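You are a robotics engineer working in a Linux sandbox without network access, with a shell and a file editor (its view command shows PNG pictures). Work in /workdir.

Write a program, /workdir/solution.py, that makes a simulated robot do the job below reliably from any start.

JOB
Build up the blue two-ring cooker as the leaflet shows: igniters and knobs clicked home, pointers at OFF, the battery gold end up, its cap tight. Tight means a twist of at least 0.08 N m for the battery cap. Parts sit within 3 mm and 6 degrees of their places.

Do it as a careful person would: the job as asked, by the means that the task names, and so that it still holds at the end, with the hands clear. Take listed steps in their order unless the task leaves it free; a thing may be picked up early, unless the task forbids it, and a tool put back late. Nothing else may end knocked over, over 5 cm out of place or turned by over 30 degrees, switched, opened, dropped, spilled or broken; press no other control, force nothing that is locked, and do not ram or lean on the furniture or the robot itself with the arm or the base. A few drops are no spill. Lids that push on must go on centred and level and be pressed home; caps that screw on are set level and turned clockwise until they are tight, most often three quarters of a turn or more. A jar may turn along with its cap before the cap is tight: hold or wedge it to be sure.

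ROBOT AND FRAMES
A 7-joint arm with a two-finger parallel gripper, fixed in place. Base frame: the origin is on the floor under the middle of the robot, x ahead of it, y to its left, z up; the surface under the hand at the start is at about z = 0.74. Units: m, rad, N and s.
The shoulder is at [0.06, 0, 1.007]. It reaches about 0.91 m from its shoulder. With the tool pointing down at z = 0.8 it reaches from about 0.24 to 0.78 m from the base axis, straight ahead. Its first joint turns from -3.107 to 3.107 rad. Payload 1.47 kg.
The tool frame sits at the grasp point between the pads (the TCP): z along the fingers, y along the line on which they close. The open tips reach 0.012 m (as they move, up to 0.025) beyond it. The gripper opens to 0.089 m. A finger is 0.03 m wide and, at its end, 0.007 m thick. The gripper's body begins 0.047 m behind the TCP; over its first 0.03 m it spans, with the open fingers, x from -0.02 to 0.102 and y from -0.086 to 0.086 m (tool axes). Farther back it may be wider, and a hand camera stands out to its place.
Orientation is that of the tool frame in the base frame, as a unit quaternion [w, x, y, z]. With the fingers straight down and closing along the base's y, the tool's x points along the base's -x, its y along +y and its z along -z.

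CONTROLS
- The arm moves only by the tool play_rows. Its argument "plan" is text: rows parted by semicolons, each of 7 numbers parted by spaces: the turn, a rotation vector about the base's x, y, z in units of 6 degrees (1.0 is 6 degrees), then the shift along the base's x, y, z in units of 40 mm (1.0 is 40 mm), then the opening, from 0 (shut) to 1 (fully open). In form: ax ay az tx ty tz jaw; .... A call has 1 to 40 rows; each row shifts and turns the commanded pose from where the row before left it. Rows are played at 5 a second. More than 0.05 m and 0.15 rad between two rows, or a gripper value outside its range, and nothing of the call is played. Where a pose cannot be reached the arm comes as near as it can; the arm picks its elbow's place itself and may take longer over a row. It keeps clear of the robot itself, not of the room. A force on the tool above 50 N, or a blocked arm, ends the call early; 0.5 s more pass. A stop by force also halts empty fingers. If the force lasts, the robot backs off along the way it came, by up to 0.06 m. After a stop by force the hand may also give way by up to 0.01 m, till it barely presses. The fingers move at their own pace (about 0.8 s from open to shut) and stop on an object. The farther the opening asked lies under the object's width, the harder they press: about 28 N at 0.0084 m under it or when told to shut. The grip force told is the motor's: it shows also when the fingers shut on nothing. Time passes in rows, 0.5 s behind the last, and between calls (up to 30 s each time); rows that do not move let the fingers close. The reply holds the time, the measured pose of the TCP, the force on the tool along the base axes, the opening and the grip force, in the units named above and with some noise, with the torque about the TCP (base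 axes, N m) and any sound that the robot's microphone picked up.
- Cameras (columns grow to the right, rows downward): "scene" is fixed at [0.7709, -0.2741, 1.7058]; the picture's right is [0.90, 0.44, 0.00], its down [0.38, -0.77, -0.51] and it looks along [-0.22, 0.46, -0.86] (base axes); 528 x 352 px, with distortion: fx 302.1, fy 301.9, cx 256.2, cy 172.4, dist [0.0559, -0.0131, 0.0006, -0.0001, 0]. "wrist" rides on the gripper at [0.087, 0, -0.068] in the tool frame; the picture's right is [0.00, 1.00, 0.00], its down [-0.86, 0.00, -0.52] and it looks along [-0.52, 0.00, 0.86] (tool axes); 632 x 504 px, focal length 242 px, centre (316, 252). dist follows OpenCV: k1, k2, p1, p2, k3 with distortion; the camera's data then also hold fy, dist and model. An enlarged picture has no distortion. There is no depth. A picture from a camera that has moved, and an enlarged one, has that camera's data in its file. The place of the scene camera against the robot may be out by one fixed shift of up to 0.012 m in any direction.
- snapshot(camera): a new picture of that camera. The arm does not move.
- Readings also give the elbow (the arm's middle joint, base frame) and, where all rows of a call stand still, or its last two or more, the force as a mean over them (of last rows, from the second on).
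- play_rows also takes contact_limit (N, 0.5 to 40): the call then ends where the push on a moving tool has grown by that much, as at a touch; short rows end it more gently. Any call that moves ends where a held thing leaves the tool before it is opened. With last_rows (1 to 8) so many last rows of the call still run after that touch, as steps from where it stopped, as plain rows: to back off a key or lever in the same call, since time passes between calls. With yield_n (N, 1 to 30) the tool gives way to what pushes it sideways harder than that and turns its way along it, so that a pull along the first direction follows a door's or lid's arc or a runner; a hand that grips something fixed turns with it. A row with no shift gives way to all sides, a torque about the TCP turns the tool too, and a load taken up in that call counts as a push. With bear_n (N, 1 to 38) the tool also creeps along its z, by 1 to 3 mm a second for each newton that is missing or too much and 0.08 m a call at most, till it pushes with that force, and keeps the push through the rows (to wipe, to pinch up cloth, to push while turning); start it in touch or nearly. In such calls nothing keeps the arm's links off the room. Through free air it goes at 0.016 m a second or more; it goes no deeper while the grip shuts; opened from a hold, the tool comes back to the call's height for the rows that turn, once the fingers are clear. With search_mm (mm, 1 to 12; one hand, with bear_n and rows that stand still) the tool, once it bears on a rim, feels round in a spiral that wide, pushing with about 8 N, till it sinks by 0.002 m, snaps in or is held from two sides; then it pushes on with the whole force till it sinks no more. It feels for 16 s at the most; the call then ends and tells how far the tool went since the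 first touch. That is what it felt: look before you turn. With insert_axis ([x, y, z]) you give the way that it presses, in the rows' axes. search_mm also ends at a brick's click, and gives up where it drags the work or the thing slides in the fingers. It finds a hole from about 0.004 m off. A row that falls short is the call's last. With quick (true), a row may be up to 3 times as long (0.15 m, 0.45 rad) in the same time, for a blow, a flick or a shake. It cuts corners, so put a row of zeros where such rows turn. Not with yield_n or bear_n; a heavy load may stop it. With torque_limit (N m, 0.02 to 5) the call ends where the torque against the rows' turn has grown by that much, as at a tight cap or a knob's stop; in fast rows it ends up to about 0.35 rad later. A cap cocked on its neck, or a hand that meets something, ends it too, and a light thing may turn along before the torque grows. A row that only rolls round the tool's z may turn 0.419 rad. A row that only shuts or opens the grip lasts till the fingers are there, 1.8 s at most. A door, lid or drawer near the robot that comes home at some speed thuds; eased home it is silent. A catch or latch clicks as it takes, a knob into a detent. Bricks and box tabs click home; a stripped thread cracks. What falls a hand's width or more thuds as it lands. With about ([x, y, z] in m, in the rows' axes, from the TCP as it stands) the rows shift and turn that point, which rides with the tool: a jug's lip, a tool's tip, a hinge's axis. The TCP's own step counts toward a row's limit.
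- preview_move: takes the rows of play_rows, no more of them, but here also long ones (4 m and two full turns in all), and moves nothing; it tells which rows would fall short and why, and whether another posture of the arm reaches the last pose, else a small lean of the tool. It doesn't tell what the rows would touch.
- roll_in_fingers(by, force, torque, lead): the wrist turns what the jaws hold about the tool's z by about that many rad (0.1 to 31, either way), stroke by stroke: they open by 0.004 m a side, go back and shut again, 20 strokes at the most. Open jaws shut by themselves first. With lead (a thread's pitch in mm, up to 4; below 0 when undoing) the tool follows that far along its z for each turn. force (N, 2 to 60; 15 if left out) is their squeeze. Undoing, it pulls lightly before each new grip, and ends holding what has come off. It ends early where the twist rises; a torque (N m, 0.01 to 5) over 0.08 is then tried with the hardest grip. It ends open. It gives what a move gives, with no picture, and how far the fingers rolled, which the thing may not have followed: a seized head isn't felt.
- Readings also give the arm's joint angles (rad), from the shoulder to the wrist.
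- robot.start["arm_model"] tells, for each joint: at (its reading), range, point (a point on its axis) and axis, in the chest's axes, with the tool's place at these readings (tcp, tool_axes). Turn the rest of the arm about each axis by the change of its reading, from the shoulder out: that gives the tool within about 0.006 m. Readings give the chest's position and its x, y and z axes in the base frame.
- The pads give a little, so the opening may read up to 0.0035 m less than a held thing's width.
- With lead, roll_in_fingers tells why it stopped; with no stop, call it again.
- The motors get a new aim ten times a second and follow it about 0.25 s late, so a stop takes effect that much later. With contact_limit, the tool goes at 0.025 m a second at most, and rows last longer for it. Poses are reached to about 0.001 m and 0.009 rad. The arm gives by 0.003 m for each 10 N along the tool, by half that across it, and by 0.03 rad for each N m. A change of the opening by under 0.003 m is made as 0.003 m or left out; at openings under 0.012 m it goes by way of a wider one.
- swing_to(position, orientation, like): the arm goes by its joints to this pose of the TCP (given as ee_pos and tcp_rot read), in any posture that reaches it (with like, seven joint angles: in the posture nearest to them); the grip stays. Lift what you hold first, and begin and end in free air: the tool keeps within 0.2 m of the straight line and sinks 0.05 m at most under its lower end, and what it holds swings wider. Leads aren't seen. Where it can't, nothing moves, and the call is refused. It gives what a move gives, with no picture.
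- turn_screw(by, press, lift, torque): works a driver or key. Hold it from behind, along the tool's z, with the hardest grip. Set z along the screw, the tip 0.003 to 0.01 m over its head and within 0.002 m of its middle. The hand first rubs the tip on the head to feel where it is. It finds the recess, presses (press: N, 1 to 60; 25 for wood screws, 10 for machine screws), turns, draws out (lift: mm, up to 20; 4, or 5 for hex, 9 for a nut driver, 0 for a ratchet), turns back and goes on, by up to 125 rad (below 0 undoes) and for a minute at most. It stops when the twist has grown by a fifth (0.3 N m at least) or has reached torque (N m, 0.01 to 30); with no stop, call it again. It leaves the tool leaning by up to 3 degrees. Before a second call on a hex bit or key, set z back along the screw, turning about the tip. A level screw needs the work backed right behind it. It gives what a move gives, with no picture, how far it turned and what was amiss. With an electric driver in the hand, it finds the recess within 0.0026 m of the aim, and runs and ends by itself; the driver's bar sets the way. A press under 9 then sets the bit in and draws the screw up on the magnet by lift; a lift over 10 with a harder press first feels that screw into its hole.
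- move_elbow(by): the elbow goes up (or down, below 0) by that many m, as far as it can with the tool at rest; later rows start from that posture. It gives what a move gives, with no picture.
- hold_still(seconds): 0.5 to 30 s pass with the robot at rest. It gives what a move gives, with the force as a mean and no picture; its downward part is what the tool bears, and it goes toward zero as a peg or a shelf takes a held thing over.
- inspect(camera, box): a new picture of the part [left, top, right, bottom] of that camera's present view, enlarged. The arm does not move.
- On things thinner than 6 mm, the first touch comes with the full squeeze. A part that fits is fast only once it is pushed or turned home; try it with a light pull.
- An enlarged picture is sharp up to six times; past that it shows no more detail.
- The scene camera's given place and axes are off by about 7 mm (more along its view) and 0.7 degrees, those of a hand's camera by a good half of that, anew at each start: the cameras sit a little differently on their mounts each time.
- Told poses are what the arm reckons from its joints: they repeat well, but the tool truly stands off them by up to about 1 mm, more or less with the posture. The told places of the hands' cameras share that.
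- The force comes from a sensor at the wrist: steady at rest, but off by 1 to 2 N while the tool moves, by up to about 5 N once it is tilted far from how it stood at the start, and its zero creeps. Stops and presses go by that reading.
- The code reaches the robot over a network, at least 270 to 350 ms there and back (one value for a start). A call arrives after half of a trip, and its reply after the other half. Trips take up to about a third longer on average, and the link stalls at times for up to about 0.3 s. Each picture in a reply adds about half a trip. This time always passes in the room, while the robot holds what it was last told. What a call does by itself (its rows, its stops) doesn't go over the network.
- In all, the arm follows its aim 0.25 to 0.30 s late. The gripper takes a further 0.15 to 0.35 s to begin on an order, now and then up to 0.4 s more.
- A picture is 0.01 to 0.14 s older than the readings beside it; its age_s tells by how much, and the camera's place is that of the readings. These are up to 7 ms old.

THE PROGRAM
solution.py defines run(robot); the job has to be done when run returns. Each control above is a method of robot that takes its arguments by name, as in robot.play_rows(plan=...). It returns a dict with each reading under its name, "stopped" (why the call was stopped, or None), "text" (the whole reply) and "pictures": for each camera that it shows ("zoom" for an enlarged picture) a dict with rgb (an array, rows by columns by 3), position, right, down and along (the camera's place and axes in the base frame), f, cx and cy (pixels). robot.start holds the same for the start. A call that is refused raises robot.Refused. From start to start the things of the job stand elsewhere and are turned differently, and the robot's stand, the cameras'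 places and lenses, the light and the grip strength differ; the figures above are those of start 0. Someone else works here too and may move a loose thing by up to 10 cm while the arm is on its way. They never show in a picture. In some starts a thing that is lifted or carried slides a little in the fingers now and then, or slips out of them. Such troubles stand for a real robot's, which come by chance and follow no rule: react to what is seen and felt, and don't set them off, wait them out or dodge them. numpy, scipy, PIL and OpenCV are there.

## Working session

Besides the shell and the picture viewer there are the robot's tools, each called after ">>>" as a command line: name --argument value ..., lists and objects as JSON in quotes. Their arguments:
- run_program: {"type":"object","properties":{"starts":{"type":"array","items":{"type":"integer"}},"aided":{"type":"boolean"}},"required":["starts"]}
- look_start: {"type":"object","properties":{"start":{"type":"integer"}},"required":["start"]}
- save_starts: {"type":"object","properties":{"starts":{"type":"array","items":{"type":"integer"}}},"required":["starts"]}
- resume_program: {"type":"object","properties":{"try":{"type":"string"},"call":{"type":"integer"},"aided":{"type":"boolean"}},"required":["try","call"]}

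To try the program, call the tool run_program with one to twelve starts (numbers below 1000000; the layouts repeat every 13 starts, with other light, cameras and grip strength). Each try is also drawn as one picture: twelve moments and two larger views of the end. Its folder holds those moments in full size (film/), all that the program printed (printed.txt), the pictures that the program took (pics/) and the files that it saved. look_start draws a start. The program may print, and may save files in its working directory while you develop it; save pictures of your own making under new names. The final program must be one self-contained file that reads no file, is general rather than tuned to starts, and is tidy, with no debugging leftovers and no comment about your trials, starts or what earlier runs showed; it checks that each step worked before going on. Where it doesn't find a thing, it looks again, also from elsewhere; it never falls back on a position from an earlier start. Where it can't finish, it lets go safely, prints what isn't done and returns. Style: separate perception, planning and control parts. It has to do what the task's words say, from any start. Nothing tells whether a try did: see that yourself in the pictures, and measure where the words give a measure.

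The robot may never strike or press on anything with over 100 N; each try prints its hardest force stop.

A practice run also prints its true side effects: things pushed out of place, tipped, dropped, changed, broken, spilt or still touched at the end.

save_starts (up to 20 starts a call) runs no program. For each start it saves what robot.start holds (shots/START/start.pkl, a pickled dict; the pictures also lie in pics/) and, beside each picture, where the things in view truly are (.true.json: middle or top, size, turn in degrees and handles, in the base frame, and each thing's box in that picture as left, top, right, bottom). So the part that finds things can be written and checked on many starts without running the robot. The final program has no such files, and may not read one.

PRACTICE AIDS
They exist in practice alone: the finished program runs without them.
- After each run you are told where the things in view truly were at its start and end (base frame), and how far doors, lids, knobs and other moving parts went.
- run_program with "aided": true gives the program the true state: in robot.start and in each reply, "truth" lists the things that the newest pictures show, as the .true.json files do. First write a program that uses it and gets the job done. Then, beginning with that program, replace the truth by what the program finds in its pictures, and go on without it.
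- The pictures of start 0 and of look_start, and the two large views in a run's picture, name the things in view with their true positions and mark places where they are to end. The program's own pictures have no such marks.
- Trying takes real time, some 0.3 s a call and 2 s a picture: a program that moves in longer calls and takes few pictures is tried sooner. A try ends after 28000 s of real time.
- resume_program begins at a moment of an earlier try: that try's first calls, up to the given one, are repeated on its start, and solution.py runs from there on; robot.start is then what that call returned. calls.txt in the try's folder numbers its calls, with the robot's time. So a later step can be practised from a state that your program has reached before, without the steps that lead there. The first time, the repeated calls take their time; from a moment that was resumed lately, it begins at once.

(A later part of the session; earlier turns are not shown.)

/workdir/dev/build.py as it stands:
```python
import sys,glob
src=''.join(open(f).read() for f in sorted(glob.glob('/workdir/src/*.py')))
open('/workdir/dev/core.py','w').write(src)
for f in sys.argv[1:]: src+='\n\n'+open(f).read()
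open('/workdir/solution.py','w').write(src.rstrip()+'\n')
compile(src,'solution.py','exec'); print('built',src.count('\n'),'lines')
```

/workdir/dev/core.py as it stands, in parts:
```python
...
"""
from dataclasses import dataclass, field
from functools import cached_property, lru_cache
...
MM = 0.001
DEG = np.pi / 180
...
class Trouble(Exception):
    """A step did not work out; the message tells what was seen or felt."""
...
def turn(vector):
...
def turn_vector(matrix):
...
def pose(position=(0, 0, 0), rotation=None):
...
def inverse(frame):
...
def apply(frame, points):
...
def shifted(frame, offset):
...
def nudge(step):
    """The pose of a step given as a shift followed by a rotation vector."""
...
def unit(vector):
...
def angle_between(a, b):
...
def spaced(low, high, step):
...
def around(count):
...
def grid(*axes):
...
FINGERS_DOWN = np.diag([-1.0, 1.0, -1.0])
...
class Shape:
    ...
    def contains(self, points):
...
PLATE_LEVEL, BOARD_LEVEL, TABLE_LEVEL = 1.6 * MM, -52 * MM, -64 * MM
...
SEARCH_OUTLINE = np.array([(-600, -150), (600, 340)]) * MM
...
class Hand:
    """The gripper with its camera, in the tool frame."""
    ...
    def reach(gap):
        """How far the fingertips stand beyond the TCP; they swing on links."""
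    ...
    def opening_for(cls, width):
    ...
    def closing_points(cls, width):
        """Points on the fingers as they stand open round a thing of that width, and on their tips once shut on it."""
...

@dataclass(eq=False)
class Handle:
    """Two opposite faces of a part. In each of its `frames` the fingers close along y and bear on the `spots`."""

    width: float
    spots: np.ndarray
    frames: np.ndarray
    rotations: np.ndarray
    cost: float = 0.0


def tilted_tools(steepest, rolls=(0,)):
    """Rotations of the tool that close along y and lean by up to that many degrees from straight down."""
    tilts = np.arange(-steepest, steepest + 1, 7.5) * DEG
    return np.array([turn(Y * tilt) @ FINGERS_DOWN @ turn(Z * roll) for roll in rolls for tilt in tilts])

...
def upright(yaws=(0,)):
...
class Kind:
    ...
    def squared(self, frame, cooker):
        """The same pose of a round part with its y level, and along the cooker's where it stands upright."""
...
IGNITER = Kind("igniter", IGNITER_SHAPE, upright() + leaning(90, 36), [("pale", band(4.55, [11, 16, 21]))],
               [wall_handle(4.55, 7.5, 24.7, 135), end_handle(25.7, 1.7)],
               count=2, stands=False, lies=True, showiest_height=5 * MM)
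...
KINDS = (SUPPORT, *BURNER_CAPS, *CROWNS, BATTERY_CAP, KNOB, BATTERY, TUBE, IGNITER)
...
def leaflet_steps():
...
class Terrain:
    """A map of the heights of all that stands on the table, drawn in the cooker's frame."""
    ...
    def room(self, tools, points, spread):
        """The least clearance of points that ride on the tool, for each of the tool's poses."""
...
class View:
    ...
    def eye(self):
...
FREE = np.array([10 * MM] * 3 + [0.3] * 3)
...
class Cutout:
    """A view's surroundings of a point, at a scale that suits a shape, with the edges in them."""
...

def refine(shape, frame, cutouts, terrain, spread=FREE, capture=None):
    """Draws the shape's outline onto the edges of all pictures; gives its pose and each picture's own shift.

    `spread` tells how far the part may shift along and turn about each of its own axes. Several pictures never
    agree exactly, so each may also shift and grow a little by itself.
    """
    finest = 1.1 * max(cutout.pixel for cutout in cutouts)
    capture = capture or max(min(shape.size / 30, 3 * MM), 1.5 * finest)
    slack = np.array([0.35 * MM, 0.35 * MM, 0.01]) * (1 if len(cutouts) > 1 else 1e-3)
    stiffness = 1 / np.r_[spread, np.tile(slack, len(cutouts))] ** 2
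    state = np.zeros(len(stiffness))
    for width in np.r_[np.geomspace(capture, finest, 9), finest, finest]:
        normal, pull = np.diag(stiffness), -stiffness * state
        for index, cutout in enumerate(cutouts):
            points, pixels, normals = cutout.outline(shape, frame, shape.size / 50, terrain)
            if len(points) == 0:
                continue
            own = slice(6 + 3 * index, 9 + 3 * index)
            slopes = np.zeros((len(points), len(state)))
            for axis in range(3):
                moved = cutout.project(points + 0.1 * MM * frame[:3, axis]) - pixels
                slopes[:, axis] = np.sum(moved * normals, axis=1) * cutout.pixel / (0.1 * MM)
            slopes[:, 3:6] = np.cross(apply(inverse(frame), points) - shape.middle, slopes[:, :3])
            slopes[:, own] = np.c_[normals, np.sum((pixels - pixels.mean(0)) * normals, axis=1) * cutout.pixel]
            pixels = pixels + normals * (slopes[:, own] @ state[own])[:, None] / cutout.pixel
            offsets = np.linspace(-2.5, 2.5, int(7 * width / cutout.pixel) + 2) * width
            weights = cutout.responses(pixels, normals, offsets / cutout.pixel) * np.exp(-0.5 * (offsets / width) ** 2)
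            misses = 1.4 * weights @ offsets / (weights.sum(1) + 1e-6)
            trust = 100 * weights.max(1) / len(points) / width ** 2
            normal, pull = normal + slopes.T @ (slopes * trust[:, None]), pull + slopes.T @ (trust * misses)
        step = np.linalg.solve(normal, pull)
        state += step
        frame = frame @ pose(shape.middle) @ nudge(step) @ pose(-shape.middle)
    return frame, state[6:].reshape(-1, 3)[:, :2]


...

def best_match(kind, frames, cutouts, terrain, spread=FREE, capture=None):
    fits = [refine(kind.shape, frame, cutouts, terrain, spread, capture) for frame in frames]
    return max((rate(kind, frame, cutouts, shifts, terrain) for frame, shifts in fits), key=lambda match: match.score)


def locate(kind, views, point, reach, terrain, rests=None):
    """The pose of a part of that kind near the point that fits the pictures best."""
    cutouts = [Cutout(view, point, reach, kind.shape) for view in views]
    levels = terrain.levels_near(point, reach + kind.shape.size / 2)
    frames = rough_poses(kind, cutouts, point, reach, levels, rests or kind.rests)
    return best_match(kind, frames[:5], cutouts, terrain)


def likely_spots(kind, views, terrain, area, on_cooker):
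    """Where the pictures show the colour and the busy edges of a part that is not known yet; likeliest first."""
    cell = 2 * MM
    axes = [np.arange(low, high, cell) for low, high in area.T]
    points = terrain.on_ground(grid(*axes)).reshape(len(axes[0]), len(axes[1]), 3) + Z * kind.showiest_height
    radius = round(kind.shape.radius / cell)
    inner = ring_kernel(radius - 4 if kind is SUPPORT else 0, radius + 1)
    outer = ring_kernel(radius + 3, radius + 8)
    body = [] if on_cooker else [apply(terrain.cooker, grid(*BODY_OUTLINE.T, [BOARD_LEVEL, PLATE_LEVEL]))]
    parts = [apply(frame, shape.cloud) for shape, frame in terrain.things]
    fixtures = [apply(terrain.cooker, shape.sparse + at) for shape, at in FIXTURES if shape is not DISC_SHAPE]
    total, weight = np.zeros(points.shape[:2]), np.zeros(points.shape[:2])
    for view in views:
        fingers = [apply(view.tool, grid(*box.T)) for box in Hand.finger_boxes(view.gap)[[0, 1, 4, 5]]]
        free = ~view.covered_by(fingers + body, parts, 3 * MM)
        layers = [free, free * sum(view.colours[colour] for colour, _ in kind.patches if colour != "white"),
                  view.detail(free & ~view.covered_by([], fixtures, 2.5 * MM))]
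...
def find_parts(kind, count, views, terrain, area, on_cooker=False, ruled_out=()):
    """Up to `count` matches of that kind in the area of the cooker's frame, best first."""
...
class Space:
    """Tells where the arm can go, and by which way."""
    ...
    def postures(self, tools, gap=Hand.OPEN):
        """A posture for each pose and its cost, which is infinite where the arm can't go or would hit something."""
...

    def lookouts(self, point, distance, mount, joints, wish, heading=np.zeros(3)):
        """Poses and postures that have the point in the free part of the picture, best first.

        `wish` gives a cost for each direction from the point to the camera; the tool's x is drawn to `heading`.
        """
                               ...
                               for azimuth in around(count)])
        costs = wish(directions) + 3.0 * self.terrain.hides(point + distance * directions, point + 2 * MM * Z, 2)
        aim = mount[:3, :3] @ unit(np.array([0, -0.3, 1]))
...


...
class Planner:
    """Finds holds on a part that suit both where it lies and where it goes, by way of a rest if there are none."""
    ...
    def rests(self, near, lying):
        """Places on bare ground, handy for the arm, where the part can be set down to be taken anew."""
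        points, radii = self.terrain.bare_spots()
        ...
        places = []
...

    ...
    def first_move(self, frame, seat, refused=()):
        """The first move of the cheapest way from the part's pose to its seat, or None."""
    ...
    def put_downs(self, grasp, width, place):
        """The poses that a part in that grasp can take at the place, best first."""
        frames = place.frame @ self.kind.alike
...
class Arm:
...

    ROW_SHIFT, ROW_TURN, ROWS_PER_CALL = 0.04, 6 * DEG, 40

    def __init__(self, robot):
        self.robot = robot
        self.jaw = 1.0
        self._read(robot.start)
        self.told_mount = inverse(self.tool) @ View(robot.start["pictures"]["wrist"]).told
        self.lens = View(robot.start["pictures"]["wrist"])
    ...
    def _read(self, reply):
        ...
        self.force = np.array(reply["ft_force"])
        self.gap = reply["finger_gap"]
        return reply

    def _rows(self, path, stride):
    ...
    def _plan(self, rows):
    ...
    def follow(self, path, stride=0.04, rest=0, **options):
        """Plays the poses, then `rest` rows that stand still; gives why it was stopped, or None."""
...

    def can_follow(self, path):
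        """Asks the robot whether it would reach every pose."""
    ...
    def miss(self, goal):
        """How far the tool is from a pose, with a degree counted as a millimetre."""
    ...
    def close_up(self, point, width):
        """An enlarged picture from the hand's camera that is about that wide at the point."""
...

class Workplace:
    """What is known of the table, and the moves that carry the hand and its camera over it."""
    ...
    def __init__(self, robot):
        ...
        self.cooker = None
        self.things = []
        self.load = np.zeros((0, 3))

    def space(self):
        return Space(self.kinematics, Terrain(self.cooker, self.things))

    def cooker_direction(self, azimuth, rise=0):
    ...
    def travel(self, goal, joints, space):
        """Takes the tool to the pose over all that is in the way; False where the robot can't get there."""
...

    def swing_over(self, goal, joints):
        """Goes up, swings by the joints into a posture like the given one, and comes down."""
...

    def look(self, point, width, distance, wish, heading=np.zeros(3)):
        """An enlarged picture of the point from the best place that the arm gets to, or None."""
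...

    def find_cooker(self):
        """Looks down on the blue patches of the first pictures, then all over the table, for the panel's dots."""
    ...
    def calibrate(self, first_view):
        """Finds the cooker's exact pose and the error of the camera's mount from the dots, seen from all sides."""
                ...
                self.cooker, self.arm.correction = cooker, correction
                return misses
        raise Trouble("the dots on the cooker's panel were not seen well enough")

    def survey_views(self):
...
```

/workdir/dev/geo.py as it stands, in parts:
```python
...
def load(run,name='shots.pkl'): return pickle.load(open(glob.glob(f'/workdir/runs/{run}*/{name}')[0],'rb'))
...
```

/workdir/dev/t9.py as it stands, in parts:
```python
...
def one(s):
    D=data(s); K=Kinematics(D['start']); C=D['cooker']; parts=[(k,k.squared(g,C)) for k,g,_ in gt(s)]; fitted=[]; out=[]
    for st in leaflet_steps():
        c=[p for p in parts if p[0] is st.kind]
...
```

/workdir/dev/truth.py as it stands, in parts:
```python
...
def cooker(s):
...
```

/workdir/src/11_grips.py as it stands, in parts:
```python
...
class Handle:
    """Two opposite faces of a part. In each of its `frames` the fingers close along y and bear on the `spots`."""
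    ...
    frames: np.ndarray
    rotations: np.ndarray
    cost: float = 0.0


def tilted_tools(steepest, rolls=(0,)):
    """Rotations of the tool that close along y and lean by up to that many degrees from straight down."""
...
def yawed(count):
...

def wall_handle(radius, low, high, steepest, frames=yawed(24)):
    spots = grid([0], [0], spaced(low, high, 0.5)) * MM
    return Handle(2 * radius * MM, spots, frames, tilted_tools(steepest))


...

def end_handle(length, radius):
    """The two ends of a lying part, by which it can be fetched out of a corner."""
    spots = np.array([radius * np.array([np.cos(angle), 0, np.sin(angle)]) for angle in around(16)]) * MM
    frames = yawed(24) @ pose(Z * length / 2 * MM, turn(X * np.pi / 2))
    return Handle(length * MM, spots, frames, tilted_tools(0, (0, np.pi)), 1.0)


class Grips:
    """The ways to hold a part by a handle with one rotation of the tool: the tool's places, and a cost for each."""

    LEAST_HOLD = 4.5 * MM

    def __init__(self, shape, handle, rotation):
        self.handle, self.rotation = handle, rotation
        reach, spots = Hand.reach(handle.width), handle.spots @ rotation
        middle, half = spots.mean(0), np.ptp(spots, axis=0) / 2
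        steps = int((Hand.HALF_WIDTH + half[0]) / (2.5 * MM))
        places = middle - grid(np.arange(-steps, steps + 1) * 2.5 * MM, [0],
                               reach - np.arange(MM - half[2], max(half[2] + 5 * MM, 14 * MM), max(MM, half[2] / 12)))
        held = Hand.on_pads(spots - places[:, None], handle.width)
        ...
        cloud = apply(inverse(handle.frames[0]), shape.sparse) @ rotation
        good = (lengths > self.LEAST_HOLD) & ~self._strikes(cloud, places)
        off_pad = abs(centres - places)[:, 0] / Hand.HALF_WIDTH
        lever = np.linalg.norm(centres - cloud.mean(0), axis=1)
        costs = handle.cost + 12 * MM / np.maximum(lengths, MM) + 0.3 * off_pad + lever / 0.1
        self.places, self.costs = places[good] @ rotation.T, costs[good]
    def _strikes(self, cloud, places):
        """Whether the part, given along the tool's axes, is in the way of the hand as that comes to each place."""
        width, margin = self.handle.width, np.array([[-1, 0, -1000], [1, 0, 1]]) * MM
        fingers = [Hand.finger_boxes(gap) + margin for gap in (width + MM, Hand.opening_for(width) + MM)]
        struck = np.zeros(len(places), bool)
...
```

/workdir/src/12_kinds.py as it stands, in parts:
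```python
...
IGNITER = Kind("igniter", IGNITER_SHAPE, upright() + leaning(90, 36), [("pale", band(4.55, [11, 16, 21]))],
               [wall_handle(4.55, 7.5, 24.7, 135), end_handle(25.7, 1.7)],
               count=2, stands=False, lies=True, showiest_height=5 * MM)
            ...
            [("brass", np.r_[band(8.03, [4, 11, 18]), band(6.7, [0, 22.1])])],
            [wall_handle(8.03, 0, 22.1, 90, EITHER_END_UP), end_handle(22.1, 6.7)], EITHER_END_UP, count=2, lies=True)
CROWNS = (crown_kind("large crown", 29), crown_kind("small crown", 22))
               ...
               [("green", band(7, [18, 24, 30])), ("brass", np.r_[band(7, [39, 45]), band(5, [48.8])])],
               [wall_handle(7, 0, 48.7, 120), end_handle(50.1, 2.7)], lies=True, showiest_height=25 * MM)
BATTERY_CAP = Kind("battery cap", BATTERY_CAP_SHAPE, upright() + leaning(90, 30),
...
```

View /workdir/dev/a.png

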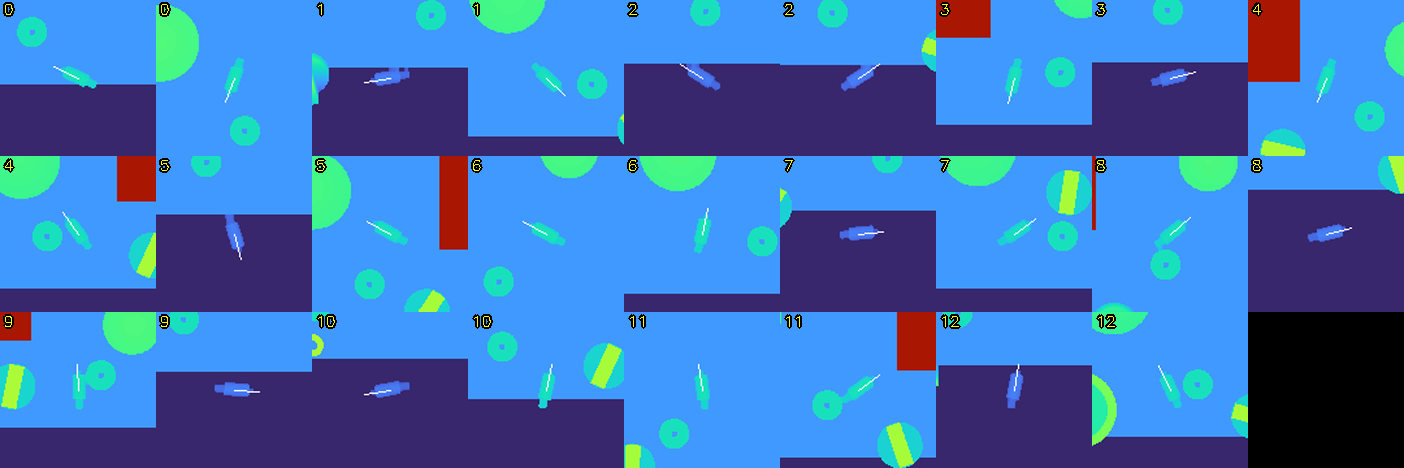

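```bash
cd /workdir && python3 - <<'E'
p='src/11_grips.py'; s=open(p).read()
s=s.replace('''    rotations: np.ndarray
    cost: float = 0.0
''','''    rotations: np.ndarray
    cost: float = 0.0
    whole: bool = False                 # whether the pads must cover all of the spots
''')
s=s.replace('''def wall_handle(radius, low, high, steepest, frames=yawed(24)):
    spots = grid([0], [0], spaced(low, high, 0.5)) * MM
    return Handle(2 * radius * MM, spots, frames, tilted_tools(steepest))
''','''def wall_handle(radius, low, high, steepest, frames=yawed(24), cost=0.0):
    spots = grid([0], [0], spaced(low, high, 0.5)) * MM
    return Handle(2 * radius * MM, spots, frames, tilted_tools(steepest), cost)
''')
a=s.index("def end_handle"); b=s.index("class Grips")
s=s[:a]+'''def end_handle(length, radius):
    """The two ends of a lying part, by which it can be fetched from beside a wall."""
    spots = grid([-radius, radius], [-length / 2, length / 2], [-radius, radius]) * MM
    frames = yawed(24) @ pose(Z * length / 2 * MM, turn(X * np.pi / 2))
    rolls = np.array([0, -6, 6, -12, 12, 180, 174, 186, 168, 192]) * DEG
    return Handle(length * MM, spots, frames, tilted_tools(0, rolls), -1.0, whole=True)


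'''+s[b:]
s=s.replace("LEAST_HOLD = 4.5 * MM","LEAST_HOLD = 3 * MM")
s=s.replace('''        reach, spots = Hand.reach(handle.width), handle.spots @ rotation
''','''        reach, spots = Hand.reach(handle.width), handle.spots @ rotation * [1, 0, 1]
''')
s=s.replace('''        steps = int((Hand.HALF_WIDTH + half[0]) / (2.5 * MM))
        places = middle - grid(np.arange(-steps, steps + 1) * 2.5 * MM, [0],
''','''        step = np.clip(shape.size / 20, 1.25 * MM, 2.5 * MM)
        steps = int((Hand.HALF_WIDTH + half[0]) / step)
        places = middle - grid(np.arange(-steps, steps + 1) * step, [0],
''')
s=s.replace("good = (lengths > self.LEAST_HOLD) & ~self._strikes(cloud, places)","good = (held.all(1) if handle.whole else lengths > self.LEAST_HOLD) & ~self._strikes(cloud, places)")
s=s.replace("12 * MM / np.maximum(lengths, MM)","12 * MM / np.maximum(lengths, self.LEAST_HOLD)")
s=s.replace("for gap in (width + MM, Hand.opening_for(width) + MM)]","for gap in (width + 2 * MM, Hand.opening_for(width) + MM)]")
open(p,'w').write(s)
p='src/12_kinds.py'; s=open(p).read()
s=s.replace("[wall_handle(4.55, 7.5, 24.7, 135), end_handle(25.7, 1.7)]","[wall_handle(4.55, 7.5, 24.7, 135), wall_handle(2.5, 0.8, 7.5, 135, cost=0.5), end_handle(29, 0.5)]")
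s=s.replace("end_handle(22.1, 6.7)","end_handle(22.1, 2.5)").replace("end_handle(50.1, 2.7)","end_handle(50.1, 1)")
open(p,'w').write(s)
E
sed -i 's/    for st in leaflet_steps():/    for st in leaflet_steps()[:int(os.environ.get("N",99))]:/; 1i import os' dev/t9.py
export OMP_NUM_THREADS=1 OPENBLAS_NUM_THREADS=1; python3 dev/build.py && cd dev && time N=2 python3 t9.py
```

```text
built 1530 lines
pan support 15836 0.6; large burner cap 2212 0.7; small burner cap 2242 0.8; large crown 2643 0.9; small crown 2761 1.0; battery cap 12936 1.5; knob 8150 2.3; battery 15003 2.6; mixing tube 13754 2.8; igniter 16698 2.9; 
 0 left igniter       tilt  90 | c5.3 w29 pick0 put0 lie[-364   55] | c2.8 w9 pick60 put30 4.2s
 0 right igniter      tilt  90 | c5.3 w29 pick0 put0 lie[-364   55] | c2.8 w9 pick60 put30 4.3s
 1 left igniter       tilt  90 | c6.9 w29 pick0 put0 lie[299 -36] | c2.7 w9 pick60 put30 3.1s
 1 right igniter      tilt  90 | c5.8 w29 pick0 put0 lie[-352   24] | c3.0 w9 pick60 put30 4.7s
 2 left igniter       tilt  90 | c9.8 w5 pick0 put0 lie[-380  -15] | c3.0 w9 pick53 put38 3.3s
 2 right igniter      tilt  90 | c10.1 w5 pick0 put0 lie[-117   -6] | c3.0 w9 pick53 put38 3.1s
 3 left igniter       tilt  90 | c4.6 w9 pick52 put38 3.7s
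 3 right igniter      tilt  90 | c6.4 w29 pick0 put0 lie[117  15] | c2.4 w9 pick68 put23 4.2s
 4 left igniter       tilt  90 | c6.5 w29 pick0 put0 lie[213  69] | c2.8 w9 pick60 put30 3.4s
 4 right igniter      tilt  90 | c5.1 w29 pick0 put0 lie[-113    8] | c2.4 w9 pick68 put23 3.3s
 6 left igniter       tilt  90 | c5.4 w29 pick0 put0 lie[216 103] | c2.9 w9 pick60 put30 4.0s
 6 right igniter      tilt  90 | c5.1 w9 pick52 put38 3.5s
 7 left igniter       tilt  90 | c5.1 w29 pick0 put0 lie[-121    1] | c2.5 w9 pick68 put23 3.8s
 7 right igniter      tilt  90 | c5.1 w29 pick0 put0 lie[-121    1] | c2.5 w9 pick68 put23 3.9s
 8 left igniter       tilt  90 | c6.1 w9 pick0 put0 lie[125  15] | c2.5 w9 pick68 put23 4.5s
 8 right igniter      tilt  89 | c6.5 w29 pick15 put0 lie[283 -36] | c3.0 w9 pick60 put30 4.0s
 9 left igniter       tilt  90 | c6.3 w29 pick15 put0 lie[113   8] | c2.6 w9 pick68 put23 3.5s
 9 right igniter      tilt  90 | c6.5 w29 pick0 put0 lie[-372  -17] | c2.7 w9 pick60 put30 3.3s
10 left igniter       tilt  90 | c5.0 w29 pick0 put0 lie[123  12] | c2.5 w9 pick68 put23 4.1s
10 right igniter      tilt  90 | c6.9 w29 pick30 put0 lie[216  17] | c3.1 w9 pick60 put30 3.4s
11 left igniter       tilt  90 | c4.0 w9 pick53 put38 3.5s
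11 right igniter      tilt  90 | c7.7 w9 pick0 put0 lie[210  12] | c2.8 w9 pick60 put30 3.4s
12 left igniter       tilt  90 | c5.7 w9 pick0 put0 lie[-113    8] | c2.5 w9 pick68 put23 3.4s
12 right igniter      tilt  90 | c5.0 w29 pick0 put0 lie[-121    8] | c2.5 w9 pick68 put23 3.7s
real	0m49.617s
user	1m24.847s
sys	0m1.189s
```

```bash
cd /workdir && python3 - <<'E'
p='src/11_grips.py'; s=open(p).read()
s=s.replace("tilted_tools(0, rolls), -1.0, whole=True)","tilted_tools(0, rolls), 2.4, whole=True)")
s=s.replace('''        costs = handle.cost + 12 * MM / np.maximum(lengths, self.LEAST_HOLD) + 0.3 * off_pad + lever / 0.1
''','''        weakness = lengths / 0.02 if handle.whole else 12 * MM / np.maximum(lengths, self.LEAST_HOLD)
        costs = handle.cost + weakness + 0.3 * off_pad + lever / 0.1
''')
open(p,'w').write(s)

p='src/22_matching.py'; s=open(p).read()
s=s.replace('''def refine(shape, frame, cutouts, terrain, spread=FREE, capture=None):''','''def refine(shape, frame, cutouts, terrain, spread=FREE, capture=None, axes=np.eye(3)):''')
s=s.replace("may shift along and turn about each of its own axes. Several","may shift along and turn about each of the axes. Several")
s=s.replace("points + 0.1 * MM * frame[:3, axis]","points + 0.1 * MM * axes[:, axis]")
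s=s.replace("np.cross(apply(inverse(frame), points) - shape.middle, slopes[:, :3])","np.cross((points - apply(frame, shape.middle)) @ axes, slopes[:, :3])")
s=s.replace('''        frame = frame @ pose(shape.middle) @ nudge(step) @ pose(-shape.middle)
''','''        pivot = pose(apply(frame, shape.middle), axes)
        frame = pivot @ nudge(step) @ inverse(pivot) @ frame
''')
s=s.replace('''def best_match(kind, frames, cutouts, terrain, spread=FREE, capture=None):
    fits = [refine(kind.shape, frame, cutouts, terrain, spread, capture) for frame in frames]''','''def best_match(kind, frames, cutouts, terrain, spread=FREE, capture=None, axes=np.eye(3)):
    fits = [refine(kind.shape, frame, cutouts, terrain, spread, capture, axes) for frame in frames]''')
s=s.replace('''def likely_spots(''','''class Behind:
    """Stands in for a terrain where a held part may hide things as well."""

    def __init__(self, terrain, shape, frame):
        self.terrain, self.shape, self.to_shape = terrain, shape, inverse(frame)

    def hides(self, eye, points):
        eye_there, points_there = apply(self.to_shape, eye), apply(self.to_shape, points)
        sight = points_there[:, None] + unit(eye_there - points_there)[:, None] * spaced(0, 0.1, 1.5 * MM)[:, None]
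        return self.terrain.hides(eye, points) | self.shape.contains(sight).any(1)


def likely_spots(''')
s=s.replace('''[BOARD_LEVEL, PLATE_LEVEL]))]''','''[BOARD_LEVEL, 0]))]''')
open(p,'w').write(s)

p='src/30_space.py'; s=open(p).read()
s=s.replace("def lookouts(self, point, distance, mount, joints, wish, heading=np.zeros(3)):","def lookouts(self, point, distance, mount, joints, wish, heading):")
s=s.replace("costs = wish(directions) + 3.0 * self.terrain.hides(point + distance * directions, point + 2 * MM * Z, 2)","costs = wish(directions)")
open(p,'w').write(s)

p='src/40_control.py'; s=open(p).read()
s=s.replace('''        self.gap = reply["finger_gap"]
''','''        self.gap = reply["finger_gap"]
        self.clicks += "click" in reply.get("text", "")
''')
s=s.replace('''        self.jaw = 1.0
''','''        self.jaw = 1.0
        self.clicks = 0
''')
s=s.replace('''    def can_follow(self, path):''','''    def step(self, shift, rows=1, **options):
        """Shifts the pose that the arm is told to hold, whatever it gives under a load, and lets it come to rest."""
        plan = self._plan([np.r_[0, 0, 0, shift / self.ROW_SHIFT / rows]] * rows + [np.zeros(6)] * 2)
        return self._read(self.robot.play_rows(plan=plan, **options))["stopped"]

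    def creep(self, goal, limit=3.0):
        """Goes straight to the pose, the last stretch slowly; tells whether it ended at a touch."""
        way = goal[:3, 3] - self.tool[:3, 3]
        if np.linalg.norm(way) > 12 * MM:
            if self.follow([shifted(goal, -8 * MM * unit(way))], 5 * MM, rest=1, contact_limit=limit + 1):
                return True
        return self.follow([goal], 1.3 * MM, rest=1, contact_limit=limit) is not None

    def settle(self, goal):
        """Brings the tool as close to a pose in free air as it gets."""
        for _ in range(3):
            if self.miss(goal) > 0.55 * MM:
                self.follow([goal], 5 * MM, rest=2)

    def open_to(self, gap):
        self.jaw = min(1.0, gap / Hand.OPEN)
        self.follow([], rest=2)

    def bear(self, force, way=np.inf):
        """Presses straight down with that force, sinking by `way` at most, and keeps the push free of sideways force."""
        start, clicks = self.tool[2, 3], self.clicks
        for _ in range(30):
            push = self.force - self.idle_force
            left = way - (start - self.tool[2, 3])
            log('   bear', push, round((start - self.tool[2, 3]) * 1000, 1))  #DEV
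            if push[2] > force - 1.5 or left < 0.3 * MM or self.clicks > clicks:
                break
            down = np.clip(min((force - push[2]) * self.GIVE, left), 0.5 * MM, 2 * MM)
            if self.step(np.r_[np.clip(0.5 * self.GIVE * push[:2], -MM, MM), -down]):
                break

    def unload(self):
        """Eases off till the tool hardly presses on anything."""
        for _ in range(8):
            push = self.force - self.idle_force
            if np.linalg.norm(push) < 2.0:
                break
            self.step(0.8 * self.GIVE * push * [0.5, 0.5, 1], 2)

    def tare(self):
        """Takes the present reading as that of a tool which touches nothing."""
        self.follow([], rest=2)
        self.idle_force = self.force

    def can_follow(self, path):''')
s=s.replace('''    ROW_SHIFT, ROW_TURN, ROWS_PER_CALL = 0.04, 6 * DEG, 40
''','''    ROW_SHIFT, ROW_TURN, ROWS_PER_CALL = 0.04, 6 * DEG, 40
    GIVE = 0.3 * MM  # by which the arm gives for each newton
''')
s=s.replace('''        self.told_mount =''','''        self.idle_force = self.force
        self.told_mount =''')
open(p,'w').write(s)

p='src/50_workplace.py'; s=open(p).read()
s=s.replace('''class Workplace:''','''@dataclass(eq=False)
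class Part:
    """A part and its last known pose; `sure` once close pictures have borne it out."""

    kind: Kind
    frame: np.ndarray
    sure: bool = False
    fitted: bool = False

    @property
    def middle(self):
        return self.kind.middle(self.frame)


class Workplace:''')
s=s.replace('''        self.things = []
        self.load = np.zeros((0, 3))

    def space(self):
        return Space(self.kinematics, Terrain(self.cooker, self.things))
''','''        self.parts = []
        self.held = None
        self.load = np.zeros((0, 3))

    def terrain(self, without=None):
        things = [(part.kind.shape, part.frame) for part in self.parts if part not in (without, self.held)]
        return Terrain(self.cooker, things)

    def space(self, without=None):
        return Space(self.kinematics, self.terrain(without))
''')
s=s.replace('''    def swing_over(''','''    def go_to(self, goal):
        space = self.space()
        return self.travel(goal, space.postures(goal[None])[0][0], space)

    def swing_over(''')
a=s.index("    def look("); b=s.index("    def find_cooker")
s=s[:a]+'''    def look(self, point, width, distance, wish, heading=np.zeros(3), at=None):
        """An enlarged picture of the point, or of the part `at` it, from the best place that the arm gets to."""
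        space, sight = self.space(), self.terrain(at)

        def costs(directions):
            return wish(directions) + 3.0 * sight.hides(point + distance * directions, point + 2 * MM * Z, 2)

        for goal, joints in space.lookouts(point, distance, self.arm.mount, self.arm.joints, costs, heading)[:4]:
            self.arm.jaw = 1.0
            if self.travel(goal, joints, space):
                return self.arm.close_up(point, width)
        return None

'''+s[b:]
s=s.replace('''                return misses
''','''                log('calibrated', len(misses), np.median(misses) * 1000, correction[:3, 3] * 1000, cooker[:3, 3] * 1000)  #DEV
                return
''')
s=s.rstrip()+'''

    def survey(self):
        """Notes where each part seems to be."""
        views = self.survey_views()
        for kind in KINDS:
            matches = find_parts(kind, kind.count, views, self.terrain(), SEARCH_OUTLINE)
            self.parts += [Part(kind, match.frame) for match in matches[:kind.count]]

    def close_ups(self, part, count=2):
        """Pictures of a part from different sides."""
        size, views = part.kind.shape.size, []

        def wish(directions):
            apart = [angle_between(directions, view.eye - part.middle) for view in views]
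            return abs(angle_between(directions, Z) - 30 * DEG) + sum(2 * np.maximum(0, 55 * DEG - a) for a in apart)

        for _ in range(count):
            view = self.look(part.middle, 1.3 * size + 35 * MM, 0.15 + 0.4 * size, wish, at=part)
            if view is not None:
                views.append(view)
        return views

    def measure(self, part):
        """Takes a close look at a part and corrects its pose; False if it is not there."""
        kind, terrain, views = part.kind, self.terrain(part), self.close_ups(part)
        if not views:
            return False
        match = locate(kind, views, part.middle, 10 * MM, terrain, hint=part.frame)
        log('measure', kind.name, 'e %.2f c %.2f' % (match.edges, match.colours), 'moved', (kind.middle(match.frame) - part.middle) * 1000, truth_error(kind, match.frame))  #DEV
        part.sure = match.edges > 0.38
        if part.sure:
            part.frame = kind.squared(match.frame, self.cooker)
        return part.sure

    def find(self, part):
        """Measures a part; if it has gone, looks for it nearby and then all over the table."""
        if self.measure(part):
            return
        last_seen, ruled_out = part.middle, []
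        place = apply(inverse(self.cooker), last_seen)[:2]
        nearby = np.clip([place - 0.14, place + 0.14], *SEARCH_OUTLINE)
        for area in (nearby, SEARCH_OUTLINE):
            views = self.wide_views(last_seen) if area is nearby else self.survey_views()
            for match in find_parts(part.kind, 1, views, self.terrain(part), area, True, ruled_out)[:3]:
                part.frame = match.frame
                if self.measure(part):
                    return
                ruled_out.append(part.middle)
        raise Trouble(f"the {part.kind.name} was not found")

    def wide_views(self, point):
        views = []
        for azimuth in (-90, 30, 150):
            wanted = self.cooker_direction(azimuth, 72)
            views.append(self.look(point, 0.38, 0.28, lambda directions: 2 * angle_between(directions, wanted)))
        return [view for view in views if view is not None]


'''
open(p,'w').write(s)

p='src/22_matching.py'; s=open(p).read()
s=s.replace("def locate(kind, views, point, reach, terrain, rests=None):","def locate(kind, views, point, reach, terrain, hint=None):")
s=s.replace('''levels, rests or kind.rests)
    return best_match(kind, frames[:5], cutouts, terrain)''','''levels, kind.rests)[:5]
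    return best_match(kind, frames if hint is None else [hint, *frames], cutouts, terrain)''')
open(p,'w').write(s)
E
cat > src/60_job.py <<'E'
class OutOfReach(Trouble):
    """The robot would not go to a pose that was planned for it."""


class Assembly:
    """Carries the parts to their seats, one line of the leaflet after the other."""

    TRIES = 9
    HOVER = 28 * MM

    def __init__(self, workplace):
        self.site, self.arm = workplace, workplace.arm
        self.grasp, self.width = None, 0.0

    def seat_of(self, step):
        return replace(step.seat, frame=self.site.cooker @ step.seat.frame)

    def fit(self, step):
        site, seat, refused = self.site, self.seat_of(step), []
        part = next(part for part in site.parts if part.kind is step.kind and not part.fitted)
        for _ in range(self.TRIES):
            try:
                site.find(part)
                move = Planner(site.space(part), part.kind).first_move(part.frame, seat, refused)
                if move is None:
                    raise Trouble("no way to take it was found")
                log('move', 'seat' if move.place is seat else 'rest', 'cost %.1f w %.0f tilt %.0f' % (move.cost, move.width * 1000, angle_between((part.frame @ move.grasp)[:3, 2], -Z) / DEG))  #DEV
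                self.take(part, move)
                if move.place is not seat:
                    self.set_down(part, move.place)
                    continue
                self.insert(part, step, seat)
                if step.clicks:
                    self.press(part, seat)
                if self.is_seated(part, seat):
                    part.fitted = True
                    return
            except OutOfReach:
                refused.append(part.frame @ move.grasp)
            except Trouble as trouble:
                print(f"{step.name}: {trouble}")
                self.let_go()
        raise Trouble(f"the {step.name} could not be fitted")

    def held_frame(self):
        return self.arm.tool @ inverse(self.grasp)

    def check_hold(self):
        """Notes where the held part is, and complains if it has left the fingers."""
        self.site.held.frame = self.held_frame()
        if self.arm.gap < 0.5 * self.width - 1.5 * MM:
            raise Trouble("the fingers are empty")

    def take(self, part, move):
        site, arm, kind = self.site, self.arm, part.kind
        goal = part.frame @ move.grasp
        arm.jaw = Hand.opening_for(move.width) / Hand.OPEN
        if not site.go_to(goal @ pose(-Z * Planner.HOVER)) or not arm.can_follow([goal]):
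            raise OutOfReach
        view = arm.close_up(part.middle, 1.3 * kind.shape.size + 25 * MM)
        cutout = Cutout(view, part.middle, 6 * MM, kind.shape)
        match = best_match(kind, [part.frame], [cutout], site.terrain(part), np.r_[1.5 * MM, 1.5 * MM, 0.2 * MM, [0.01] * 3])
        log('hover', 'e %.2f' % match.edges, 'shift', (kind.middle(match.frame) - part.middle) * 1000, truth_error(kind, match.frame))  #DEV
        if match.edges < 0.3:
            raise Trouble("it is no longer where it was")
        goal = match.frame @ move.grasp
        arm.tare()
        if arm.creep(goal):
            arm.unload()
        off = apply(inverse(goal), arm.tool[:3, 3])
        log('at grasp', off * 1000, arm.force - arm.idle_force)  #DEV
        if np.linalg.norm(off) > 3 * MM:
            raise Trouble("the fingers met something on their way")
        arm.open_to(0)
        self.grasp, self.width = move.grasp @ pose(apply(inverse(goal), arm.tool[:3, 3]) * [1, 0, 1]), move.width
        log('gripped gap %.1f of %.1f' % (arm.gap * 1000, move.width * 1000), arm.force - arm.idle_force)  #DEV
        if not -5.5 * MM < arm.gap - move.width < 2 * MM:
            raise Trouble("the fingers did not close on it as they should")
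        site.held, site.load = part, apply(inverse(self.grasp), kind.shape.sparse[::3])
        arm.follow([shifted(arm.tool, 25 * MM * Z)], 6 * MM)
        self.check_hold()

    def hover_over(self, part, place, height):
        """Carries the part to above the place; gives the pose that it is to take there."""
        site, arm = self.site, self.arm
        for frame in Planner(site.space(), part.kind).put_downs(self.grasp, self.width, place)[:4]:
            goal = frame @ self.grasp
            arrived = site.go_to(shifted(goal, Z * height))
            self.check_hold()
            if arrived and arm.can_follow([goal]):
                return frame
        raise Trouble("the place can't be reached with that hold")

    def look_at_hold(self, part, view):
        """Corrects the grasp by a picture of the part in the fingers."""
        kind, frame = part.kind, view.tool @ inverse(self.grasp)
        cutout = Cutout(view, kind.middle(frame), 8 * MM, kind.shape)
        spread = np.array([1.5 * MM, 0.5 * MM, 1.5 * MM, 0.02, 0.1, 0.02])
        match = best_match(kind, [frame], [cutout], self.site.terrain(), spread, axes=view.tool[:3, :3])
        log('hold', 'e %.2f' % match.edges, 'shift(tool)', (kind.middle(match.frame) - kind.middle(frame)) @ view.tool[:3, :3] * 1000, 'turn', turn_vector(match.frame[:3, :3] @ frame[:3, :3].T) @ view.tool[:3, :3] / DEG, 'before', truth_error(kind, frame), 'after', truth_error(kind, match.frame))  #DEV
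        self.grasp = inverse(match.frame) @ view.tool

    def look_at_fixture(self, part, step, view):
        """How far the picture shows the fixture beside its expected place."""
        shape, at = step.fixture
        frame = self.site.cooker @ pose(at)
        sight = Behind(self.site.terrain(), part.kind.shape, view.tool @ inverse(self.grasp))
        cutout = Cutout(view, apply(frame, shape.middle), 6 * MM, shape)
        found, _ = refine(shape, frame, [cutout], sight, np.r_[MM, MM, 0.05 * MM, [1e-4] * 3], 1.2 * MM)
        log('fixture', (found[:3, 3] - frame[:3, 3]) * 1000)  #DEV
        return found[:3, 3] - frame[:3, 3]

    def lowest_lift(self, goal):
        """How far the tool has to stay above the pose for the hand to touch nothing."""
        return max(0.0, 0.7 * MM - self.site.terrain().room(goal[None], Hand.closing_points(self.width), 0)[0])

    def set_down(self, part, place):
        arm, kind = self.arm, part.kind
        frame = self.hover_over(part, place, self.HOVER)
        self.look_at_hold(part, arm.close_up(kind.middle(self.held_frame()), 1.3 * kind.shape.size + 25 * MM))
        goal = frame @ self.grasp
        arm.tare()
        arm.creep(shifted(goal, Z * (self.lowest_lift(goal) - 1.5 * MM)), 2.0)
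        log('set down', (self.held_frame()[:3, 3] - frame[:3, 3]) * 1000, arm.force - arm.idle_force)  #DEV
        arm.unload()
        self.check_hold()
        self.let_go()

    def insert(self, part, step, seat):
        arm, kind = self.arm, part.kind
        frame = self.hover_over(part, seat, step.depth + self.HOVER)
        mouth = frame[:3, 3] + Z * step.depth
        view = arm.close_up((kind.middle(self.held_frame()) + mouth) / 2, 1.3 * kind.shape.size + 55 * MM)
        self.look_at_hold(part, view)
        frame = shifted(frame, self.look_at_fixture(part, step, view))
        goal = frame @ self.grasp
        entry = shifted(goal, Z * (step.depth + 4 * MM))
        arm.follow([entry], 5 * MM, rest=2, contact_limit=4)
        arm.settle(entry)
        arm.tare()
        lift = self.lowest_lift(goal)
        arm.creep(shifted(goal, Z * (lift or -1.5 * MM)), 4.0)
        log('inserted', (self.held_frame()[:3, 3] - frame[:3, 3]) * 1000, 'lift', lift * 1000, arm.force - arm.idle_force)  #DEV
        arm.bear(12, arm.tool[2, 3] - goal[2, 3] - (lift or -8 * MM))
        log('pushed', (self.held_frame()[:3, 3] - frame[:3, 3]) * 1000, arm.force - arm.idle_force)  #DEV
        arm.unload()
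        self.check_hold()
        if step.screws:
            log(arm._read(arm.robot.roll_in_fingers(by=12, torque=0.12, lead=2))['text'])  #DEV
        self.let_go()

    def let_go(self):
        arm, site = self.arm, self.site
        arm.open_to(max(arm.gap, Hand.opening_for(self.width)))
        site.held, site.load = None, np.zeros((0, 3))
        arm.follow([shifted(arm.tool, 45 * MM * Z)], 8 * MM)

    def press(self, part, seat):
        site, arm = self.site, self.arm
        top = seat.frame[:3, 3] + Z * part.kind.shape.height
        tools = np.array([pose(top + Z * Hand.reach(0), rotation @ FINGERS_DOWN) for rotation in upright(around(12))])
        joints, costs = site.space().postures(tools, 0)
        tool = tools[np.argmin(costs + 0.06 * abs(joints - arm.joints).sum(1))]
        arm.jaw = 0.0
        site.go_to(shifted(tool, Z * 25 * MM))
        arm.settle(shifted(tool, Z * 15 * MM))
        arm.tare()
        arm.creep(shifted(tool, -Z * 8 * MM), 2.0)
        log('press touch', (arm.tool[:3, 3] - tool[:3, 3]) * 1000, arm.force - arm.idle_force)  #DEV
        arm.bear(38, 15 * MM)
        log('pressed', (arm.tool[:3, 3] - tool[:3, 3]) * 1000, arm.force - arm.idle_force, arm.clicks)  #DEV
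        arm.unload()
        log('unloaded', (arm.tool[:3, 3] - tool[:3, 3]) * 1000, arm.force - arm.idle_force, arm.clicks)  #DEV
        arm.follow([shifted(arm.tool, 30 * MM * Z)], 8 * MM)

    def is_seated(self, part, seat):
        kind, site = part.kind, self.site
        views, terrain = site.close_ups(part), site.terrain(part)
        cutouts = [Cutout(view, part.middle, 6 * MM, kind.shape) for view in views]
        match = best_match(kind, [part.frame], cutouts, terrain)
        off = kind.middle(match.frame) - kind.middle(seat.frame)
        log('seated?', 'e %.2f' % match.edges, off * 1000, 'tilt %.1f' % (angle_between(match.frame[:3, 2], Z) / DEG), truth_error(kind, match.frame), truth_error(kind, seat.frame))  #DEV
        part.frame = match.frame
        return True


def run(robot):
    site = Workplace(robot)
    site.calibrate(site.find_cooker())
    site.survey()
    assembly = Assembly(site)
    for step in leaflet_steps():
        assembly.fit(step)
E
sed -i 's/from dataclasses import dataclass, field/from dataclasses import dataclass, field, replace/' src/00_base.py
cat > dev/build.py <<'E'
import sys,glob
src=''.join(open(f).read() for f in sorted(glob.glob('/workdir/src/*.py')))
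open('/workdir/dev/core.py','w').write(src+'\ndef log(*a): pass\ndef truth_error(*a): pass\n')
if len(sys.argv)==1: src=''.join(l for l in src.splitlines(True) if not l.rstrip().endswith('#DEV'))
for f in sys.argv[1:]: src+='\n\n'+(open(f).read() if '=' not in f else f)
open('/workdir/solution.py','w').write(src.rstrip()+'\n')
compile(src,'solution.py','exec'); print('built',src.count('\n'),'lines')
E
cat > dev/spy.py <<'E'
import pickle, time, traceback
np.set_printoptions(precision=1, suppress=True, linewidth=200)
TRUE_NAMES = {'mixing tube': 'mixing tube', 'large crown': 'large burner crown', 'small crown': 'small burner crown', 'pan support': 'round pan support', 'battery': 'igniter battery', 'igniter': 'spark igniter', 'knob': 'control knob'}
LOG = open('log.txt', 'w'); CALLS = open('replies.txt', 'w'); SPY = None; LAST = 99; RESUME = None
def log(*a): print(f'[{SPY.n}]', *[round(x, 2) if isinstance(x, float) else x for x in a], file=LOG, flush=True)
def truth_error(kind, frame):
    near = [t for t in SPY.truth or [] if t['name'] == TRUE_NAMES.get(kind.name, kind.name)]
    if not near: return ''
    m = apply(frame, Z * 12.85 * MM) if kind is IGNITER else kind.middle(frame)
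    t = min(near, key=lambda t: np.linalg.norm(t['centre'] - m))
    return f"<est-true {(m - t['centre']) * 1000} tilt {angle_between(frame[:3, 2], Z) / DEG:.0f}/{t.get('tilt')}>"
class Spy:
    def __init__(s, robot):
        s._r = robot; s.start = robot.start; s.Refused = robot.Refused; s.n = 0; s.truth = None; s.pics = {}
    def __getattr__(s, name):
        f = getattr(s._r, name)
        def call(**k):
            s.n += 1
            try: r = f(**k)
            except s.Refused as e: log('REFUSED', name, e); raise
            if r.get('pictures'): s.truth = r.get('truth')
            for c, p in (r.get('pictures') or {}).items(): s.pics[s.n] = dict(pic=dict(p, rgb=None), truth=r.get('truth'), tool=s.site.arm.tool, gap=s.site.arm.gap)
            print(s.n, name, {a: b for a, b in k.items() if a != 'plan'}, k.get('plan', '').count(';') + 1, ' | '.join(r['text'].split('\n')), file=CALLS, flush=True)
            if r.get('stopped') and 'changed by as much' not in r['stopped']: log('STOP', name, r['stopped'])
            if name == 'swing_to': log('swing')
            if name == 'preview_move' and 'every row' not in r['text']: log('PREVIEW', r['text'][:160])
            for line in r['text'].split('\n'):
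                if any(w in line for w in ('sound', 'click', 'thud', 'crack', 'heard')): log('SOUND', line[:200])
            return r
        return call
def dump(site, done):
    state = dict(n=SPY.n, done=done, cooker=site.cooker, correction=site.arm.correction, mount=site.arm.told_mount, start=SPY.start, jaw=site.arm.jaw,
                 parts=[(KINDS.index(p.kind), p.frame, p.sure, p.fitted) for p in site.parts])
    pickle.dump(state, open(f'state{done}.pkl', 'wb'))
def print(*a, _p=print, **k):
    _p(*a, **k)
    if 'file' not in k: log('PRINT', *a)
def run(robot):
    global SPY
    SPY = Spy(robot); done = 0; t0 = time.process_time()
    try:
        if RESUME:
            st = pickle.load(open(RESUME, 'rb')); SPY.start = st['start']; SPY.n = st['n']; done = st['done']
            site = SPY.site = Workplace(SPY); site.cooker = st['cooker']; site.arm.correction = st['correction']; site.arm.told_mount = st['mount']; site.arm.jaw = st['jaw']
            site.parts = [Part(KINDS[k], *r) for k, *r in st['parts']]; site.arm.follow([], rest=1)
        else:
            site = SPY.site = Workplace(SPY); site.calibrate(site.find_cooker()); site.survey()
        assembly = Assembly(site)
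        for i, step in list(enumerate(leaflet_steps()))[done:LAST]:
            dump(site, i); log('=====', i, step.name, 'clock', site.arm.reply['clock']); assembly.fit(step)
        dump(site, i + 1)
    except Exception:
        log(traceback.format_exc()); print(traceback.format_exc()[-200:])
    log('cpu', time.process_time() - t0); pickle.dump(SPY.pics, open('pics.pkl', 'wb'))
E
python3 dev/build.py dev/spy.py LAST=2
```

```text
built 1933 lines
```

>>> run_program --starts '[11]' --aided true

```text
start 11: the program ran to its end; ended at 618 s after 322 calls; force stops 0; side effects: none; picture: runs/011_start11/film.png
truly, at the start (base frame, m): mixing tube middle [0.552, 0.065, 0.763], turned -61.0 degrees; large burner crown middle [0.312, 0.222, 0.756], turned 84.0 degrees; large burner cap middle [0.433, 0.12, 0.759], turned -90.0 degrees; round pan support middle [0.6, 0.198, 0.779], turned 146.0 degrees; mixing tube middle [0.491, -0.508, 0.763], turned -35.0 degrees; small burner crown middle [0.492, -0.611, 0.755], turned 141.0 degrees; small burner cap middle [0.429, -0.505, 0.759], turned 40.0 degrees; round pan support middle [0.637, -0.544, 0.777], turned 24.0 degrees; igniter battery middle [0.333, -0.152, 0.777], turned -144.0 degrees; spark igniter middle [0.376, 0.032, 0.756], turned 37.0 degrees; control knob middle [0.334, -0.001, 0.763], turned 109.0 degrees; spark igniter middle [0.397, -0.417, 0.756], turned -83.0 degrees; control knob middle [0.339, -0.363, 0.763], turned -93.0 degrees; battery cap middle [0.35, -0.23, 0.766], turned -90.0 degrees; two-ring cooker body middle [0.516, -0.17, 0.786], turned -90.0 degrees
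truly, at the end (base frame, m): mixing tube middle [0.552, 0.065, 0.763], turned -61.0 degrees; large burner crown middle [0.312, 0.222, 0.756], turned 84.0 degrees; large burner cap middle [0.433, 0.12, 0.759], turned -90.0 degrees; round pan support middle [0.6, 0.198, 0.779], turned 146.0 degrees; small burner cap middle [0.429, -0.505, 0.759], turned 40.0 degrees; round pan support middle [0.638, -0.545, 0.777], turned 24.0 degrees; igniter battery middle [0.333, -0.152, 0.777], turned -144.0 degrees; spark igniter middle [0.543, -0.223, 0.822], turned 81.0 degrees; control knob middle [0.334, -0.001, 0.763], turned 109.0 degrees; spark igniter middle [0.543, -0.123, 0.822], turned -126.0 degrees; control knob middle [0.339, -0.363, 0.763], turned -93.0 degrees; battery cap middle [0.35, -0.23, 0.766], turned -90.0 degrees; two-ring cooker body middle [0.516, -0.17, 0.786], turned -90.0 degrees; birch plywood board middle [0.485, -0.17, 0.753], turned -90.0 degrees; leaflet middle [0.796, -0.18, 0.873], turned -98.0 degrees
```

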